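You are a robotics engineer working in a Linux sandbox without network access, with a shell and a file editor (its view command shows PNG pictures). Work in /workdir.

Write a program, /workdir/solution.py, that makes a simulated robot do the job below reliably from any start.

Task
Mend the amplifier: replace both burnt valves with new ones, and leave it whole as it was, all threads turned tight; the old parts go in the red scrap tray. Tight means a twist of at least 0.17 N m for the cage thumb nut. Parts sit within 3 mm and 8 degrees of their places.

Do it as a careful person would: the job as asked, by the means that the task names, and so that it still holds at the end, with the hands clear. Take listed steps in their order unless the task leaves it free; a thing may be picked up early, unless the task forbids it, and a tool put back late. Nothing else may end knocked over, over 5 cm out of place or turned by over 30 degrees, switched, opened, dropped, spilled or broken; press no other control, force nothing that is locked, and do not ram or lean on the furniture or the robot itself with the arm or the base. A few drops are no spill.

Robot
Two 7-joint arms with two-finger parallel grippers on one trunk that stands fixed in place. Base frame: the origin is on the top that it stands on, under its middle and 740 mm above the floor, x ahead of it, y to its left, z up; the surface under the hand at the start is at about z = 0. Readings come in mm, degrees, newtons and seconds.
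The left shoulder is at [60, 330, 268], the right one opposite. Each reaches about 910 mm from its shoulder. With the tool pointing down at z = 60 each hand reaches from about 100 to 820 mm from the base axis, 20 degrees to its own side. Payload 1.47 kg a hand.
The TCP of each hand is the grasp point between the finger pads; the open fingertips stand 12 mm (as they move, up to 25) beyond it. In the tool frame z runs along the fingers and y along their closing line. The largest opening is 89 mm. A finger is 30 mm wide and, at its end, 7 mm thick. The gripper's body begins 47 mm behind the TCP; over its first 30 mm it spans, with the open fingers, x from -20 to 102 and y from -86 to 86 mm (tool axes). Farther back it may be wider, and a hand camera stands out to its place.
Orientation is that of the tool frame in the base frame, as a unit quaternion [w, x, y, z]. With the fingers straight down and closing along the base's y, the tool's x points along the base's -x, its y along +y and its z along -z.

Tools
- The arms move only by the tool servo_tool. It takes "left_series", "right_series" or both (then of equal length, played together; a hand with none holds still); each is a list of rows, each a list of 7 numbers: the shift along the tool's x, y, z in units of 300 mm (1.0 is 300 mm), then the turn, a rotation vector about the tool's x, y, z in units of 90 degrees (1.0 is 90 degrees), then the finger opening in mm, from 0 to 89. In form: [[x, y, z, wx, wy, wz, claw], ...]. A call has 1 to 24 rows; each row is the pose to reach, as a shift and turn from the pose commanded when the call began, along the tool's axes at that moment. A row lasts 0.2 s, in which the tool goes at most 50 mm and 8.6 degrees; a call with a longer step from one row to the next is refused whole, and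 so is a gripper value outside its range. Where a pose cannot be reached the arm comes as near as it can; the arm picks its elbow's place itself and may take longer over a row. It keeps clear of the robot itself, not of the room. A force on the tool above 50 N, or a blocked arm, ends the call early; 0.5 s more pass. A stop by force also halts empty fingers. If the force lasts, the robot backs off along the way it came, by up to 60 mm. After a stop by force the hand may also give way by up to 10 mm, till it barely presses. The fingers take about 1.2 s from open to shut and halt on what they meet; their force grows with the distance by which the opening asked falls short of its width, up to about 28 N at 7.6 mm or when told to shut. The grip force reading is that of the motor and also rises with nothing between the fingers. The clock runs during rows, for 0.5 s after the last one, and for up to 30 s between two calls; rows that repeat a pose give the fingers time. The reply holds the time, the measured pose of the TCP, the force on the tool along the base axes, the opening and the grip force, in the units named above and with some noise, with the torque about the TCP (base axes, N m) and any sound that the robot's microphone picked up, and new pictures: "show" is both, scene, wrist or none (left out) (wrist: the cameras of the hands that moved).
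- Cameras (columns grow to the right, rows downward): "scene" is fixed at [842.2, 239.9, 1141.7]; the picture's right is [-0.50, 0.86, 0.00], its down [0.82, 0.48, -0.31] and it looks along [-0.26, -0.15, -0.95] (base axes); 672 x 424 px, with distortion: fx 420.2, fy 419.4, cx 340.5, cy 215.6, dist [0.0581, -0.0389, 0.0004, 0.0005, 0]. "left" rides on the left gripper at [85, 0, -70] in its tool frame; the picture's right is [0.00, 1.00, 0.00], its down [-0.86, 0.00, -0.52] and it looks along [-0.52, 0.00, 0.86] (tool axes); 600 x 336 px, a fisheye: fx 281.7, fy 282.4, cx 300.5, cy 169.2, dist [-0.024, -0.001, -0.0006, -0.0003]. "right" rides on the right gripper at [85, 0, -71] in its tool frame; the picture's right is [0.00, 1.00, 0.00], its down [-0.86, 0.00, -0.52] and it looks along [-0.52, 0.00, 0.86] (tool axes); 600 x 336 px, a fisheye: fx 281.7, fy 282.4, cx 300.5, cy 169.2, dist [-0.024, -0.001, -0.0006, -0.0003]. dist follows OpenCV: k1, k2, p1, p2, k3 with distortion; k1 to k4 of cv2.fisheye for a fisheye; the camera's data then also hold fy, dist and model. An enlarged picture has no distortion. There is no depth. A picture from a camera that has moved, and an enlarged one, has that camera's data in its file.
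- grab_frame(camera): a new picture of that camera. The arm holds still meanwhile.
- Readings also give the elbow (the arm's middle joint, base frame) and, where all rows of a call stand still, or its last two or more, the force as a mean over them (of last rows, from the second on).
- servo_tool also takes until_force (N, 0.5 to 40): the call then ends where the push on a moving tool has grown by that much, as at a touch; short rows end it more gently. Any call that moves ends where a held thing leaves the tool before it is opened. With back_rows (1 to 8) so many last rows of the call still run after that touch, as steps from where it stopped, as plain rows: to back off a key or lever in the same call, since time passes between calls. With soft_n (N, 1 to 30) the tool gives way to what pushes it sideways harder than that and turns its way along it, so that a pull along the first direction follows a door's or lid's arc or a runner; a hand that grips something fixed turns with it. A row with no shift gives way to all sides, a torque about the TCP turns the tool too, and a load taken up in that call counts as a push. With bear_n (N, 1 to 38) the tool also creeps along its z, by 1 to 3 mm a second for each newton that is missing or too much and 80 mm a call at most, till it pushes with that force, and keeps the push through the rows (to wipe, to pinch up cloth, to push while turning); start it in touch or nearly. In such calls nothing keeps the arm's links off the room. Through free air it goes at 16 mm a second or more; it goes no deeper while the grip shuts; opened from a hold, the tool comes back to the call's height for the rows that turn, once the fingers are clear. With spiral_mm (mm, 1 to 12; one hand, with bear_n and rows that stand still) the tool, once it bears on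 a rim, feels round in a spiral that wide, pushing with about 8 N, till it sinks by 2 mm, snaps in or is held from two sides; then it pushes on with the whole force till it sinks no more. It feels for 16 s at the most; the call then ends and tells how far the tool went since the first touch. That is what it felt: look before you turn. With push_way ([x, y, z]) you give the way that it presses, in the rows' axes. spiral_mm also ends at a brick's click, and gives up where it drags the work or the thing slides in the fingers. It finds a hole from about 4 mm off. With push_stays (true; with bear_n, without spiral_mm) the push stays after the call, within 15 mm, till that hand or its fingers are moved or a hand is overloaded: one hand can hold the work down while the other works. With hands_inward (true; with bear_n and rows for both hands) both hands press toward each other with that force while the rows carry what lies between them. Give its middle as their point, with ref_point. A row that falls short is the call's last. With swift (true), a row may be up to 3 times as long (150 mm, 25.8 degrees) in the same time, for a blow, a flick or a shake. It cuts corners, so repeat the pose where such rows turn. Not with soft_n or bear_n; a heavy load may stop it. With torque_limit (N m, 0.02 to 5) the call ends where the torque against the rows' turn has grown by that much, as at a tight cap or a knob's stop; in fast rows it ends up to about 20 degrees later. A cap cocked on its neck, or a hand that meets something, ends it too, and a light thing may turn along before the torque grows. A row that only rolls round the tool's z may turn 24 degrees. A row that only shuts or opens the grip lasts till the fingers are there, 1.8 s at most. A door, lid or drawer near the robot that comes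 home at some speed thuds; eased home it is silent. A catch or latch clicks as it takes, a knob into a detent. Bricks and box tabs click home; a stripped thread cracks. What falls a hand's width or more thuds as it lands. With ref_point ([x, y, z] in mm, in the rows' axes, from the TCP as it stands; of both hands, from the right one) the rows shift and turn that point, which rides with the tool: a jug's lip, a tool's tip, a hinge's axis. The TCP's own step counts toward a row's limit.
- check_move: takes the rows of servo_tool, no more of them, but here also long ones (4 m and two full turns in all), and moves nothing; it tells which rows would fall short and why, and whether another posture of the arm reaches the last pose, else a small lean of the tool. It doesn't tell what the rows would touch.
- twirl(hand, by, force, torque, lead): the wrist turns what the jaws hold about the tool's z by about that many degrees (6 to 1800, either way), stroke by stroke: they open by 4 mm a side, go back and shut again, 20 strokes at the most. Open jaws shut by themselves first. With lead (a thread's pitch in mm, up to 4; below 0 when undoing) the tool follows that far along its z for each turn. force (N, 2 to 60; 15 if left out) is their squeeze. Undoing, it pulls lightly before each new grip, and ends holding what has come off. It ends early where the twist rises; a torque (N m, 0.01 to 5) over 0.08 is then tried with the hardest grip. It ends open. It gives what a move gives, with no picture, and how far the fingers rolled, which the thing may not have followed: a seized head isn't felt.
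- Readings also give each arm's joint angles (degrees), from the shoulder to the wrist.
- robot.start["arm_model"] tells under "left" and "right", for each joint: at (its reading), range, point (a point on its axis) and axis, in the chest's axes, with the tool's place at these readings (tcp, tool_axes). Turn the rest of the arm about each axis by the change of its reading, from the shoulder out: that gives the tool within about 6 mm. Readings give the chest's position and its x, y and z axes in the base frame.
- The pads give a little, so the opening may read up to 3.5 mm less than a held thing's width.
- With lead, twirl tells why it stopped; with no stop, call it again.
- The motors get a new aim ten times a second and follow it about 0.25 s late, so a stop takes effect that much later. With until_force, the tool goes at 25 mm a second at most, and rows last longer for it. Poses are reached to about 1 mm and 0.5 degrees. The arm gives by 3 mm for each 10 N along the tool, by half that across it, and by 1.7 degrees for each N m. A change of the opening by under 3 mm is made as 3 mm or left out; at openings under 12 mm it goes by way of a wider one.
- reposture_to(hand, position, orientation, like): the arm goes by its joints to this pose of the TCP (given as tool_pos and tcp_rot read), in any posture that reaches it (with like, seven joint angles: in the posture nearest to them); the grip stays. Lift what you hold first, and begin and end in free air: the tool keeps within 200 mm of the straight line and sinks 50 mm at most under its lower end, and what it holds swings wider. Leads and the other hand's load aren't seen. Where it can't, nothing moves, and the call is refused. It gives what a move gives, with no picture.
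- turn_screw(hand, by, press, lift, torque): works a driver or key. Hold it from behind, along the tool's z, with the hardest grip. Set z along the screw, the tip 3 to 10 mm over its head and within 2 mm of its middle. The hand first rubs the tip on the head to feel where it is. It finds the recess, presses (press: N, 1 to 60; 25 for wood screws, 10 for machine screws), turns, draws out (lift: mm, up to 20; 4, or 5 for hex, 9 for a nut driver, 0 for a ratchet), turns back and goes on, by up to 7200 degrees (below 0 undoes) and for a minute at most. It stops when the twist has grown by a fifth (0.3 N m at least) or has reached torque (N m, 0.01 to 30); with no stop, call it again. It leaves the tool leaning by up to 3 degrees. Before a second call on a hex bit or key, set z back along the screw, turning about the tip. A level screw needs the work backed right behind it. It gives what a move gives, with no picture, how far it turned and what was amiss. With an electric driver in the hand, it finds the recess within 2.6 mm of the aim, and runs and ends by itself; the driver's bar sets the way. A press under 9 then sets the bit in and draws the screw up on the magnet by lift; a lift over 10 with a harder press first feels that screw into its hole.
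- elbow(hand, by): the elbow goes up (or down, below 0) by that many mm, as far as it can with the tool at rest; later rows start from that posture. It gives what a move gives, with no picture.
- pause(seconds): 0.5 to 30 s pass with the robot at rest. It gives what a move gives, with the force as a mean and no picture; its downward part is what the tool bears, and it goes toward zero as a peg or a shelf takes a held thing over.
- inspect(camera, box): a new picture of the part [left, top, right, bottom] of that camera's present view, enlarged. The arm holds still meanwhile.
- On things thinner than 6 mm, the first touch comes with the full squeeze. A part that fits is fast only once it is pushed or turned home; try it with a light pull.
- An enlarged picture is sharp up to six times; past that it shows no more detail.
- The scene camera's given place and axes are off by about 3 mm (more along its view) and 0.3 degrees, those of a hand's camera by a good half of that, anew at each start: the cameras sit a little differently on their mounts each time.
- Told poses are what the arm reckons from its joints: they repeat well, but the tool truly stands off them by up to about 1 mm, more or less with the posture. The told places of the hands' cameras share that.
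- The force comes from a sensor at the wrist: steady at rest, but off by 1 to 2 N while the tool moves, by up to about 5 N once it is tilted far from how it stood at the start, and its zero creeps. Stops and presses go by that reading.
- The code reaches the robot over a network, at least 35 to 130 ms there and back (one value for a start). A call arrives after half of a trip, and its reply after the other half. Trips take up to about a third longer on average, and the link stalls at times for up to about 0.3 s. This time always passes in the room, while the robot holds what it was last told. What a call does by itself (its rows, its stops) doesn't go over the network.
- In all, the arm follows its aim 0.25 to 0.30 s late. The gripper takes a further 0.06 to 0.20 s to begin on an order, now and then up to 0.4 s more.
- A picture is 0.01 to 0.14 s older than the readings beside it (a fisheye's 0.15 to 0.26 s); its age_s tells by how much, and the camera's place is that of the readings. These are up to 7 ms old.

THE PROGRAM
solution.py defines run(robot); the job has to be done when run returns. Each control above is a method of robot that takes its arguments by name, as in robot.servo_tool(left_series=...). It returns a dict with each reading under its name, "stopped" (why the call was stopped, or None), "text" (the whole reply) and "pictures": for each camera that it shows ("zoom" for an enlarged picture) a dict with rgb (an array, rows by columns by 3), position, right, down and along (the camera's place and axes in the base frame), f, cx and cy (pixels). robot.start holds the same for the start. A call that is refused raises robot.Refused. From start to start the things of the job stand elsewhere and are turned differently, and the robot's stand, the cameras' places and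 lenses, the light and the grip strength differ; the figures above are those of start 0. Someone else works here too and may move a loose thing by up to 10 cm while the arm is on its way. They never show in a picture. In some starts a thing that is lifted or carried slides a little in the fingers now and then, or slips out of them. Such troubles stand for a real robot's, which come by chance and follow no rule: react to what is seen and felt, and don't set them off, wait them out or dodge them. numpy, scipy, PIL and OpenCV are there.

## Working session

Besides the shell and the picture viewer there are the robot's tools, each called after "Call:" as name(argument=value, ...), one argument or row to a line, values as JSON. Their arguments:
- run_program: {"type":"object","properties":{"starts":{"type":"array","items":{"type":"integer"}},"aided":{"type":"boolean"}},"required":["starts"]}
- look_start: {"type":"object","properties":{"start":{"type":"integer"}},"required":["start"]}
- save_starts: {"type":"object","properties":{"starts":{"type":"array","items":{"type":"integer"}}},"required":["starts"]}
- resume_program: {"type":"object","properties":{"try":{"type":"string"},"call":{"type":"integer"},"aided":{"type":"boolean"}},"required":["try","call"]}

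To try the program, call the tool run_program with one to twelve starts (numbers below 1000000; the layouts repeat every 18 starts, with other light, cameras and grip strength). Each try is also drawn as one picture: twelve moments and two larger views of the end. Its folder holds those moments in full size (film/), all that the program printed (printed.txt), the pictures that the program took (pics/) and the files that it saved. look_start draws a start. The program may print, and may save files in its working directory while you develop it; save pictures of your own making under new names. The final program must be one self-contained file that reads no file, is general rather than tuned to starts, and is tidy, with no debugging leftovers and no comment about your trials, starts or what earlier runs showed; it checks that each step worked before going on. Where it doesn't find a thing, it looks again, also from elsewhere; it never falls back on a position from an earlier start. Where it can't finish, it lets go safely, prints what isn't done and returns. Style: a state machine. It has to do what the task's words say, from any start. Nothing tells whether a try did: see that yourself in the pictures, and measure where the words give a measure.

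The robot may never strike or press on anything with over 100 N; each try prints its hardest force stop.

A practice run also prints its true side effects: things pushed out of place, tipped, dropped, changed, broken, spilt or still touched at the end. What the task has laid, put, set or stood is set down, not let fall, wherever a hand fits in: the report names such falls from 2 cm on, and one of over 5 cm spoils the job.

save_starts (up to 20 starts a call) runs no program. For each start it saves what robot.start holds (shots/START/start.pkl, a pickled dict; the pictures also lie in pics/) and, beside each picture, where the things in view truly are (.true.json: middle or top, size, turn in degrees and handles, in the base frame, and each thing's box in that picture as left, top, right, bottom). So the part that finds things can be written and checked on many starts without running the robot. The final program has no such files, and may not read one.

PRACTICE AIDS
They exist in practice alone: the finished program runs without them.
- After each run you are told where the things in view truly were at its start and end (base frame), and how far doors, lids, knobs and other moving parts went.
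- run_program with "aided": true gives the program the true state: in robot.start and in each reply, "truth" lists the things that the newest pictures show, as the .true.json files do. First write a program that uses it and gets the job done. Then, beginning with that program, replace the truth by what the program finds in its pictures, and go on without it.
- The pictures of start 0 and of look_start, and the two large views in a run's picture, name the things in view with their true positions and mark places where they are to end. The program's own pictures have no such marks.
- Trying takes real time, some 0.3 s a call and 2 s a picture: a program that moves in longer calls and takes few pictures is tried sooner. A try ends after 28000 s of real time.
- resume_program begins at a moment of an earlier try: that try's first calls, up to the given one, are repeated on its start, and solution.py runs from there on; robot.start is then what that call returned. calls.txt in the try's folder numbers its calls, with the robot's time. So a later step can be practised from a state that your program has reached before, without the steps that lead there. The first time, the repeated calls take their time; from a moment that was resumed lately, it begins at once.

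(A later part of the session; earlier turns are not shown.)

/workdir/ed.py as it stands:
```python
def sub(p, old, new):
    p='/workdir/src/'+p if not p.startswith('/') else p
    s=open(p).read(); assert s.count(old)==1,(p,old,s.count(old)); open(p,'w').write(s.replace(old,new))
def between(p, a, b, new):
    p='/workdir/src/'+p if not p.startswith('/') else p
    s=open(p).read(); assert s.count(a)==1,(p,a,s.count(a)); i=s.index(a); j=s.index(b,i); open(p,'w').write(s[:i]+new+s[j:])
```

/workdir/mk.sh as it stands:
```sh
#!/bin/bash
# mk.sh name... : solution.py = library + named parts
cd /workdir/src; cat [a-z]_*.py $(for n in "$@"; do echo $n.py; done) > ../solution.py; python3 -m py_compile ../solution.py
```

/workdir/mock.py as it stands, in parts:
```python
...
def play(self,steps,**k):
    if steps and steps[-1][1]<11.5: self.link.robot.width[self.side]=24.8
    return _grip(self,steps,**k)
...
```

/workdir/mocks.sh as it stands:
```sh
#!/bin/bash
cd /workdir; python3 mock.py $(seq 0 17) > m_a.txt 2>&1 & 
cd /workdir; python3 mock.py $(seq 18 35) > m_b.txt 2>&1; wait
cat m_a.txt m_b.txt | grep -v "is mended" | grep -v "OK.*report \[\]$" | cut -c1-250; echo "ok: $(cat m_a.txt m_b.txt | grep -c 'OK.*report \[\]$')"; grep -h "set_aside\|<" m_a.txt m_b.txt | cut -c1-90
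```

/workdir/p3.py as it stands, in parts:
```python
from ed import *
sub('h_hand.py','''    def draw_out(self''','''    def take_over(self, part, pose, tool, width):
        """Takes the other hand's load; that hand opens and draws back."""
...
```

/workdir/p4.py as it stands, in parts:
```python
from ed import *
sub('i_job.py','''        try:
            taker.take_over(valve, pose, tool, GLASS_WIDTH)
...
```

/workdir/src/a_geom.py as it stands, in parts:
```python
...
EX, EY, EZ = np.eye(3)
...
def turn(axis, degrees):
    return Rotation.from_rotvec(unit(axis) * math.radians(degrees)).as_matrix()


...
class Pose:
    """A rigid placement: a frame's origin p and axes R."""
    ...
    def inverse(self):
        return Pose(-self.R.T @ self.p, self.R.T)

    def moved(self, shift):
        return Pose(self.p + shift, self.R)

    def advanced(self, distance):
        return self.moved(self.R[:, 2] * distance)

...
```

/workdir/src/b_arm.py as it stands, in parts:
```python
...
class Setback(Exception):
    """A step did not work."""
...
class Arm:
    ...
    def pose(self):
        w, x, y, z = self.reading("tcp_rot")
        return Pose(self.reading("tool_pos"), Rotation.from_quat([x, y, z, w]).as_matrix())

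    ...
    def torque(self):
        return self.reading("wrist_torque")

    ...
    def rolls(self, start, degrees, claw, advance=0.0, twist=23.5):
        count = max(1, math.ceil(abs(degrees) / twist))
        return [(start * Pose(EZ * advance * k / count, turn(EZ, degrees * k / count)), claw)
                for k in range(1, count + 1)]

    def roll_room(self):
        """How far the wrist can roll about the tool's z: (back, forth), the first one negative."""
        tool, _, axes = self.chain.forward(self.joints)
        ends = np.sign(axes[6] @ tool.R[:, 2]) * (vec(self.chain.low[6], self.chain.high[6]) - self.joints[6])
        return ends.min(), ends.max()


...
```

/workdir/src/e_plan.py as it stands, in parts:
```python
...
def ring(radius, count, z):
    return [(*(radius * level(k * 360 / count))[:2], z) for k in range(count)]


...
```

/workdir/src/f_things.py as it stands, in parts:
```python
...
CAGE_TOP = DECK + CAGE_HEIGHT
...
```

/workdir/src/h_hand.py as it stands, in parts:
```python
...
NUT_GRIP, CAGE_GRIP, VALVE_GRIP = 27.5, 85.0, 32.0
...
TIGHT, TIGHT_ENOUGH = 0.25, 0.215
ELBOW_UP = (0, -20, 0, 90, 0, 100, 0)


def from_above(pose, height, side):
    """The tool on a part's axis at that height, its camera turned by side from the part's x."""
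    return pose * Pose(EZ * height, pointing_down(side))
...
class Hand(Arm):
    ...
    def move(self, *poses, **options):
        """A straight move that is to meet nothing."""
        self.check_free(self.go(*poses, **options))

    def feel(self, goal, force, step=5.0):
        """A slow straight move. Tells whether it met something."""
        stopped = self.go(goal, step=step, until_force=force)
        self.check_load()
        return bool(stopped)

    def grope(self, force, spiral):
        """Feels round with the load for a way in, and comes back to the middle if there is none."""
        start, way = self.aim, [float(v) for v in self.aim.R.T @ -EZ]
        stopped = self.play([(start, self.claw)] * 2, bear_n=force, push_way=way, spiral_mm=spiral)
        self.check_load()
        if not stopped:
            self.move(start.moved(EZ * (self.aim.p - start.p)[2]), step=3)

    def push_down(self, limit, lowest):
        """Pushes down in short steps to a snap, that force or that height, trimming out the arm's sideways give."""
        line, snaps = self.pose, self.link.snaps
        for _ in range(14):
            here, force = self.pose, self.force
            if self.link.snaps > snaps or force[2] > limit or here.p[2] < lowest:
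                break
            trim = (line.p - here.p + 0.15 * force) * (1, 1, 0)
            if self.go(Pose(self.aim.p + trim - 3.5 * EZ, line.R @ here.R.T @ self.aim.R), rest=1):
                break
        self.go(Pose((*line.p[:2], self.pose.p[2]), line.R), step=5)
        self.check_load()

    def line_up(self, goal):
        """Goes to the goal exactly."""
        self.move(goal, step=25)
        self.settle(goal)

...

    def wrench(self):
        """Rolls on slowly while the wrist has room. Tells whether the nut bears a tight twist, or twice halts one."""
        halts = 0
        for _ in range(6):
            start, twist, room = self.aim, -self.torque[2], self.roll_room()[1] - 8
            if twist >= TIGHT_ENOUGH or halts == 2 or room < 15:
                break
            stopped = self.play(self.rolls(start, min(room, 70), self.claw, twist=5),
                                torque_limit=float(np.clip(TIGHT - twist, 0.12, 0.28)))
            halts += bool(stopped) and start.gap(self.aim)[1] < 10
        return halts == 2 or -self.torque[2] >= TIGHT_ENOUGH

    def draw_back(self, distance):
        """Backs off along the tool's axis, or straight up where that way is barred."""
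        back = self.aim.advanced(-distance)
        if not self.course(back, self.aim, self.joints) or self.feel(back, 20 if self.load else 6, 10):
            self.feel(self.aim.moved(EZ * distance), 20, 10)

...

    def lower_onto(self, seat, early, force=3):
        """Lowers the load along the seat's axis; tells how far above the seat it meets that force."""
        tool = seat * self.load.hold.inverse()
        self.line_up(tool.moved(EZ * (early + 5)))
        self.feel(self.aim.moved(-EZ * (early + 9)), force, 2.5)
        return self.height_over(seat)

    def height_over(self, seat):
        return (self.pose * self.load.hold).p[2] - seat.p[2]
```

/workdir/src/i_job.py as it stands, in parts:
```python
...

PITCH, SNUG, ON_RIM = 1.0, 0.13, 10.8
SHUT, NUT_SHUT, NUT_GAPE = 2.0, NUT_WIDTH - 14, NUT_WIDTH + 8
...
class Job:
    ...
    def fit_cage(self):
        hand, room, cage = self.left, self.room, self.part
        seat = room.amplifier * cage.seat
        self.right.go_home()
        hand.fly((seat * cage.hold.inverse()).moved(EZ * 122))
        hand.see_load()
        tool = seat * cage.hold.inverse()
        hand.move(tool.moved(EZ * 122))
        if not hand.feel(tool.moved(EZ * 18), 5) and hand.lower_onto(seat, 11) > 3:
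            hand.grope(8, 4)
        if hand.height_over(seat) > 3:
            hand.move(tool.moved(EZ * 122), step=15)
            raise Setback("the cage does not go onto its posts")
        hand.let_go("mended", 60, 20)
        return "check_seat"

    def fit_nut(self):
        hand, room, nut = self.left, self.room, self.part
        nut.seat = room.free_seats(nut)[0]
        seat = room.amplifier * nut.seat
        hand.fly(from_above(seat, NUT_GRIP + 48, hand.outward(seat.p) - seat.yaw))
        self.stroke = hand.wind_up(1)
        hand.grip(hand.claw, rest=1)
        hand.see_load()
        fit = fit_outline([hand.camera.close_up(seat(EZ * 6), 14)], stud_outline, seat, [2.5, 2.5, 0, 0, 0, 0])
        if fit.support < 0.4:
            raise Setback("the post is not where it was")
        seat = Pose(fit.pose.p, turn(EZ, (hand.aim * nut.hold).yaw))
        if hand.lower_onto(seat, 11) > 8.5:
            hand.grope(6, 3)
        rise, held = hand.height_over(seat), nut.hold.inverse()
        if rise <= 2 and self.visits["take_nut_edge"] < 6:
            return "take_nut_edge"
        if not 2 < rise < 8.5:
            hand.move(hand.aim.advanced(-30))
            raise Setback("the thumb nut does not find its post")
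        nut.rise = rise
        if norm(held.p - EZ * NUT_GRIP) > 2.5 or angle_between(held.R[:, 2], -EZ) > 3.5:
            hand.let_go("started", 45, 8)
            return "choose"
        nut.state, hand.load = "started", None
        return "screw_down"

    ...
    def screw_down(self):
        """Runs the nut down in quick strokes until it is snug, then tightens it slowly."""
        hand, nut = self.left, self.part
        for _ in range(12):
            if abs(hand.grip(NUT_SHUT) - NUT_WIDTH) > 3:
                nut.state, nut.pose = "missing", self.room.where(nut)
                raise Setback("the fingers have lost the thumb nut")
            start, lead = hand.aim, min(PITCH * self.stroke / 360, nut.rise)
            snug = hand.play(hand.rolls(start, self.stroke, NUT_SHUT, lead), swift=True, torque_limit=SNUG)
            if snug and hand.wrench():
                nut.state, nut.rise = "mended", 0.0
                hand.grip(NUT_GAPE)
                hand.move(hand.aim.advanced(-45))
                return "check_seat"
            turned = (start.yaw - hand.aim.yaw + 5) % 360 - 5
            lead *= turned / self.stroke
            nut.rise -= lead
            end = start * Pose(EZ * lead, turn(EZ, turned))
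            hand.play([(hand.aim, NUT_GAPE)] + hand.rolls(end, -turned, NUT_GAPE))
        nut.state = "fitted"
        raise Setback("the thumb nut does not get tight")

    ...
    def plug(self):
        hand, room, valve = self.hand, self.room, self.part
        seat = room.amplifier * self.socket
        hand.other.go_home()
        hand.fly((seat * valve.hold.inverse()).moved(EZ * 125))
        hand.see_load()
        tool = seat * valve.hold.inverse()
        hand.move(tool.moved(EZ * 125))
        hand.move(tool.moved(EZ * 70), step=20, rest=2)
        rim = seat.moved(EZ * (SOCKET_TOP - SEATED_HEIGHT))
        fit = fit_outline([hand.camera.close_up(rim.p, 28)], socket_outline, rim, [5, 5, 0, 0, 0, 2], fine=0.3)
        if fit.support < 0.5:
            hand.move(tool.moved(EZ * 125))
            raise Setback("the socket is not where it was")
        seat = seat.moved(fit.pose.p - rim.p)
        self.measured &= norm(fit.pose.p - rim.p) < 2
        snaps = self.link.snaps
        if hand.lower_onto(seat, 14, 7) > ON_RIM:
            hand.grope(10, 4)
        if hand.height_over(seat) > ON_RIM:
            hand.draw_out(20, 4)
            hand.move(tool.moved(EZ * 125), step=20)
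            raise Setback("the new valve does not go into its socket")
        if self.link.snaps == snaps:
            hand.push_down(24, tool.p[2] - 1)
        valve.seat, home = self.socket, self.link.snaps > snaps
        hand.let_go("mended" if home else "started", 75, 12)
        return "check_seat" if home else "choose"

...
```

```bash
cd /workdir && python3 - <<'EOF'
from ed import *
between('h_hand.py', '    def grope(self, force, spiral):', '    def push_down(', '')
between('h_hand.py', '    def wrench(self):', '    def draw_back(', '''    def wrench(self):
        """Rolls on slowly while the wrist has room. Tells whether the nut then bears a tight twist."""
        for _ in range(6):
            twist, room = -self.torque[2], self.roll_room()[1] - 8
            if twist >= TIGHT_ENOUGH or room < 15:
                break
            self.play(self.rolls(self.aim, min(room, 70), self.claw, twist=5),
                      torque_limit=float(np.clip(TIGHT - twist, 0.12, 0.28)))
        return -self.torque[2] >= TIGHT_ENOUGH

''')
s=open('src/h_hand.py').read(); i=s.index('    def lower_onto(')
s=s[:i]+'''    def lower_onto(self, seat):
        """Lowers the load onto its seat, and tries close round about for as long as it stays up on the rim.

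        Returns how far above the seat it bears once it has gone in, or None."""
        entry, hold = ENTRIES[self.load.kind], self.load.hold
        for offset in PROBES * entry.spacing:
            self.line_up((seat * hold.inverse()).moved(offset + EZ * (entry.on_rim + 5)))
            self.feel(self.aim.moved(-EZ * (entry.on_rim + 9)), entry.force, 2.5)
            height = (self.pose * hold).p[2] - seat.p[2]
            if height < entry.gone_in:
                return height
        return None


'''
open('src/h_hand.py','w').write(s)
sub('h_hand.py', '''ELBOW_UP = (0, -20, 0, 90, 0, 100, 0)
''', '''ELBOW_UP = (0, -20, 0, 90, 0, 100, 0)
Entry = collections.namedtuple("Entry", "on_rim gone_in force spacing")
ENTRIES = {"valve": Entry(14, 10.8, 7, 1.5), "nut": Entry(11, 8.5, 6, 1.2), "cage": Entry(13, 3, 3, 1.8)}
PROBES = np.array([(0, 0, 0)] + ring(-1, 6, 0) + ring(-2, 9, 0))
''')
sub('i_job.py', 'PITCH, SNUG, ON_RIM = 1.0, 0.13, 10.8', 'PITCH, SNUG = 1.0, 0.13')
sub('i_job.py', '''        if not hand.feel(tool.moved(EZ * 18), 5) and hand.lower_onto(seat, 11) > 3:
            hand.grope(8, 4)
        if hand.height_over(seat) > 3:
''', '''        if hand.feel(tool.moved(EZ * 18), 5) or hand.lower_onto(seat) is None:
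''')
between('i_job.py', '        seat = Pose(fit.pose.p, turn(EZ, (hand.aim * nut.hold).yaw))', '        nut.rise = rise\n', '''        rise, held = hand.lower_onto(Pose(fit.pose.p, turn(EZ, (hand.aim * nut.hold).yaw))), nut.hold.inverse()
        if rise is None or rise <= 2 and self.visits["take_nut_edge"] >= 6:
            hand.move(hand.aim.advanced(-30))
            raise Setback("the thumb nut does not find its thread")
        if rise <= 2:
            return "take_nut_edge"
''')
sub('i_job.py', '''            start, lead = hand.aim, min(PITCH * self.stroke / 360, nut.rise)
''', '''            start, to_go = hand.aim, hand.pose.p[2] - (CAGE_TOP + NUT_GRIP + 0.5)
            lead = float(np.clip(to_go, 0, PITCH * self.stroke / 360))
''')
between('i_job.py', '            lead *= turned / self.stroke\n', '        nut.state = "fitted"\n        raise Setback("the thumb nut does not get tight")', '''            nut.rise = max(0.0, nut.rise - PITCH * turned / 360)
            end = start * Pose(EZ * lead * turned / self.stroke, turn(EZ, turned))
            hand.play([(hand.aim, NUT_GAPE), (end, NUT_GAPE)] + hand.rolls(end, -turned, NUT_GAPE))
''')
sub('i_job.py', '''        if hand.lower_onto(seat, 14, 7) > ON_RIM:
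            hand.grope(10, 4)
        if hand.height_over(seat) > ON_RIM:
''', '''        if hand.lower_onto(seat) is None:
''')
EOF
grep -n "height_over\|grope\|ON_RIM" src/[a-z]_*.py mock.py; tail -c 300 src/h_hand.py; head -c 200 src/i_job.py; cat mock.py | sed -n 1,140p
```

```text
src/f_things.py:9:NUT_ON_RIM = Pose((-NUT_HEIGHT / 2, 0, 11.8), axes_from(EX, EZ))
src/f_things.py:111:    poses = [near * flat_pose(0, 0, yaw) * NUT_ON_RIM for yaw in range(0, 180, 8)]
src/f_things.py:119:        pose = flat_pose(middle[0], middle[1], heading(axis), near.p[2]) * NUT_ON_RIM
src/h_hand.py:26:    footing, grips = nut * NUT_ON_RIM.inverse() if on_edge(nut) else nut, []
e_up((seat * hold.inverse()).moved(offset + EZ * (entry.on_rim + 5)))
            self.feel(self.aim.moved(-EZ * (entry.on_rim + 9)), entry.force, 2.5)
            height = (self.pose * hold).p[2] - seat.p[2]
            if height < entry.gone_in:
                return height
        return None


# ---------------------------------------------------------------- the job

PITCH, SNUG = 1.0, 0.13
SHUT, NUT_SHUT, NUT_GAPE = 2.0, NUT_WIDTH - 14, NUT_WIDTH + 8
PASSING, FIRM = ("passing",), ("passin"""Kinematic dry run: no physics, fits succeed at their guess."""
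import sys
import lab
from lab import *
G=vars(lab)
class Mock:
    def __init__(s,n):
        s.start,s.V,s.T=start(n); s.now=dict(s.start); s.t=0; s.width={'left':0,'right':0}; s.calls=0
        arms=arms_of(s.start); s.chain={h:a.chain for h,a in arms.items()}; s.aim={h:a.pose for h,a in arms.items()}; s.worst=[]
    def servo_tool(s,**k):
        h='left' if 'left_series' in k else 'right'; base=s.aim[h]; j=np.array(s.now[h+'_joint angles']); last=np.zeros(7); s.calls+=1
        assert 1<=len(k[h+'_series'])<=24
        for r in k[h+'_series']:
            r=np.array(r); f=3 if k.get('swift') else 1
            d=norm(r[:3]-last[:3])*300; a=norm(rotvec(from_rotvec(last[3:6]*90).T@from_rotvec(r[3:6]*90)))
            pure=d<1e-3 and norm(r[3:5]-last[3:5])<1e-4
            assert d<=50*f and a<=(24 if pure and f==1 else 8.6*f),(d,a,k.keys()); last=r
            assert 0<=r[6]<=89
            p=base*Pose(r[:3]*300,from_rotvec(r[3:6]*90)); q=s.chain[h].solve(p,j,0.5)
            if q is None or abs(q[6])>178: s.worst.append((s.calls,h,p.p.round()))
            if q is not None: j=q
            s.t+=0.2
        s.aim[h]=p; x,y,z,w=Rotation.from_matrix(p.R).as_quat(); s.t+=.6
        if r[6]>s.width[h]: s.width[h]=0
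        s.now.update({h+'_tool_pos':list(p.p),h+'_tcp_rot':[w,x,y,z],h+'_joint angles':list(j),h+'_opening':max(r[6],s.width[h]),'time_s':s.t})
        tight='torque_limit' in k and JOB.part.rise<0.9
        s.now[h+'_wrist_torque']=[0,0,-.3*tight]
        return dict(s.now,stopped='torque' if tight else None,text='heard: snap' if 'until_force' not in k and JOB.part in JOB.room.new and p.p[2]<117 else '')
    def reposture_to(s,hand,position,orientation,like):
        json.dumps([position,orientation,like]); s.reps=getattr(s,'reps',0)+1
        s.now[hand+'_joint angles']=list(s.chain[hand].solve(s.aim[hand],like,upright=True)); s.t+=2; return dict(s.now,text='',stopped=None)
    def inspect(s,camera,box): return dict(s.now,text='',pictures={'zoom':s.start['pictures'][camera]})
    def grab_frame(s,camera): return dict(s.now,text='',pictures={camera:s.start['pictures'][camera]})
real_fit=fit_outline
G['fit_outline']=lambda views,outline,pose,*a,**k: Fit(pose,0.8,1.0)
G['seek_outline']=lambda views,outline,pose,*a: pose
G['mount_error']=lambda *a: vec(.01,0,0)
G['stripe_turned']=lambda v,p,s: (p*flat_pose(0,0,-90 if abs(p.R[2,2])>.9 else np.random.uniform(-180,180)),.3)
_take=Hand.close_on
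def take(self,part,tool,width,leeway=3.5):
    self.link.robot.width[self.side]=0; self._w=width; g=self.grip
    def grip(c,rest=0): self.link.robot.width[self.side]=width; return g(c,rest)
    self.grip=grip; _take(self,part,tool,width,leeway); del self.grip
Hand.close_on=take
_grip=Arm.play
def play(self,steps,**k):
    if steps and steps[-1][1]<11.5: self.link.robot.width[self.side]=24.8
    return _grip(self,steps,**k)
Hand.play=play
def feel(self,goal,force,step=5):
    who=sys._getframe(1).f_code.co_name
    up={'set_down':10,'roll_away':4,'lower_onto':4+(6 if self.load and self.load.kind=='nut' else 0)}.get(who,0)
    self.go(goal.moved(EZ*up),step=5); return up>0
Hand.feel=feel
_furn=Room.furnish; _map=Room.map_floor
def furnish(self,views):
    T=JOB.link.robot.T; V=list(JOB.link.robot.V.values()); _furn(self,V)
    c=tr(T,'valve cage')[0]; self.amplifier=flat_pose(*c['centre'][:2],c['yaw']); return True
Room.furnish=furnish; Room.map_floor=lambda self,v:_map(self,list(JOB.link.robot.V.values()))
def search_block(self):
    self.left.go_home(); self.right.look(self.room.block.p,300,400,100); self.right.calibrate(block_outline,self.room.block,23,130,240)
    for v,t in zip(self.room.new,tr(self.link.robot.T,'new valve')):
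        c=np.array(t['centre'],float)
        if t['tilt']==0: v.state,v.pose='standing',flat_pose(*c[:2],t['yaw'],54)
        else:
            v.state='loose'; slope=90-t['tilt'] if t['tilt']<80 else -2
            ps=[Pose(c,(flat_pose(0,0,t['yaw']+a)*resting_valve(slope,0)).R) for a in (FLIP*90,0,180,45,135,125)]
            v.pose=next((p for p in ps if distance_to(self.room.boxes(v),p(np.outer([-28,0,28],EZ))).min()>11),ps[0])
    return 'choose'
Job.search_block=search_block
def see_loose(self,part,near,swings):
    assert len(self.look_round(near(EZ*18),95,230,swings))==2; return part.pose
Hand.see_loose=see_loose
Job.check_tray=lambda self:(self.see_tray(),'choose')[1]
Mock.Refused=type('Refused',(Exception,),{})
FLIP=1
if __name__=='__main__':
  for n in [int(a) for a in sys.argv[1:]]:
    t0=time.time(); np.random.seed(n); FLIP=1 if n<18 else -1; robot=Mock(n); JOB=job=Job(robot); state='survey'; seq=[]
    while state:
        t1=time.time()
        if state not in('choose','use_load'): seq.append(state)
        if state=='fetch_part': seq[-1]+=str(job.part.pose.p[:2].round().astype(int).tolist())
        state=job.step(state)
        if time.time()-t1>8: seq[-1]+=f'<{time.time()-t1:.0f}s>'
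        if job.setbacks: print([(v.state,v.pose.p.round(),v.pose.R[:,2].round(2)) for v in job.room.new if v.pose], job.room.block.p, job.room.block.yaw); break
    print(n,'OK' if not job.setbacks else 'FAIL',f'sim {robot.t:.0f}s calls {robot.calls}+{getattr(robot,"reps",0)} cpu {time.time()-t0:.0f}s',' '.join(s for s in seq if '<' in s or '[' in s or s in('set_aside','roll_away')),seq[-1],robot.worst[:2],flush=True)
```

```bash
cd /workdir && export OMP_NUM_THREADS=1 && ./mocks.sh && ./mk.sh dev e10 && cat src/e10.py
```

```text
ok: 36
13 OK sim 550s calls 249+0 cpu 14s roll_away set_aside fetch_part[410, 42] fetch_part[422,
16 OK sim 584s calls 278+1 cpu 16s roll_away roll_away set_aside fetch_part[434, 18] fetch
30 OK sim 554s calls 248+0 cpu 14s roll_away set_aside fetch_part[338, -186] fetch_part[45
31 OK sim 557s calls 249+1 cpu 14s roll_away set_aside fetch_part[410, 42] fetch_part[422,
MAX_SETBACKS = 7
```

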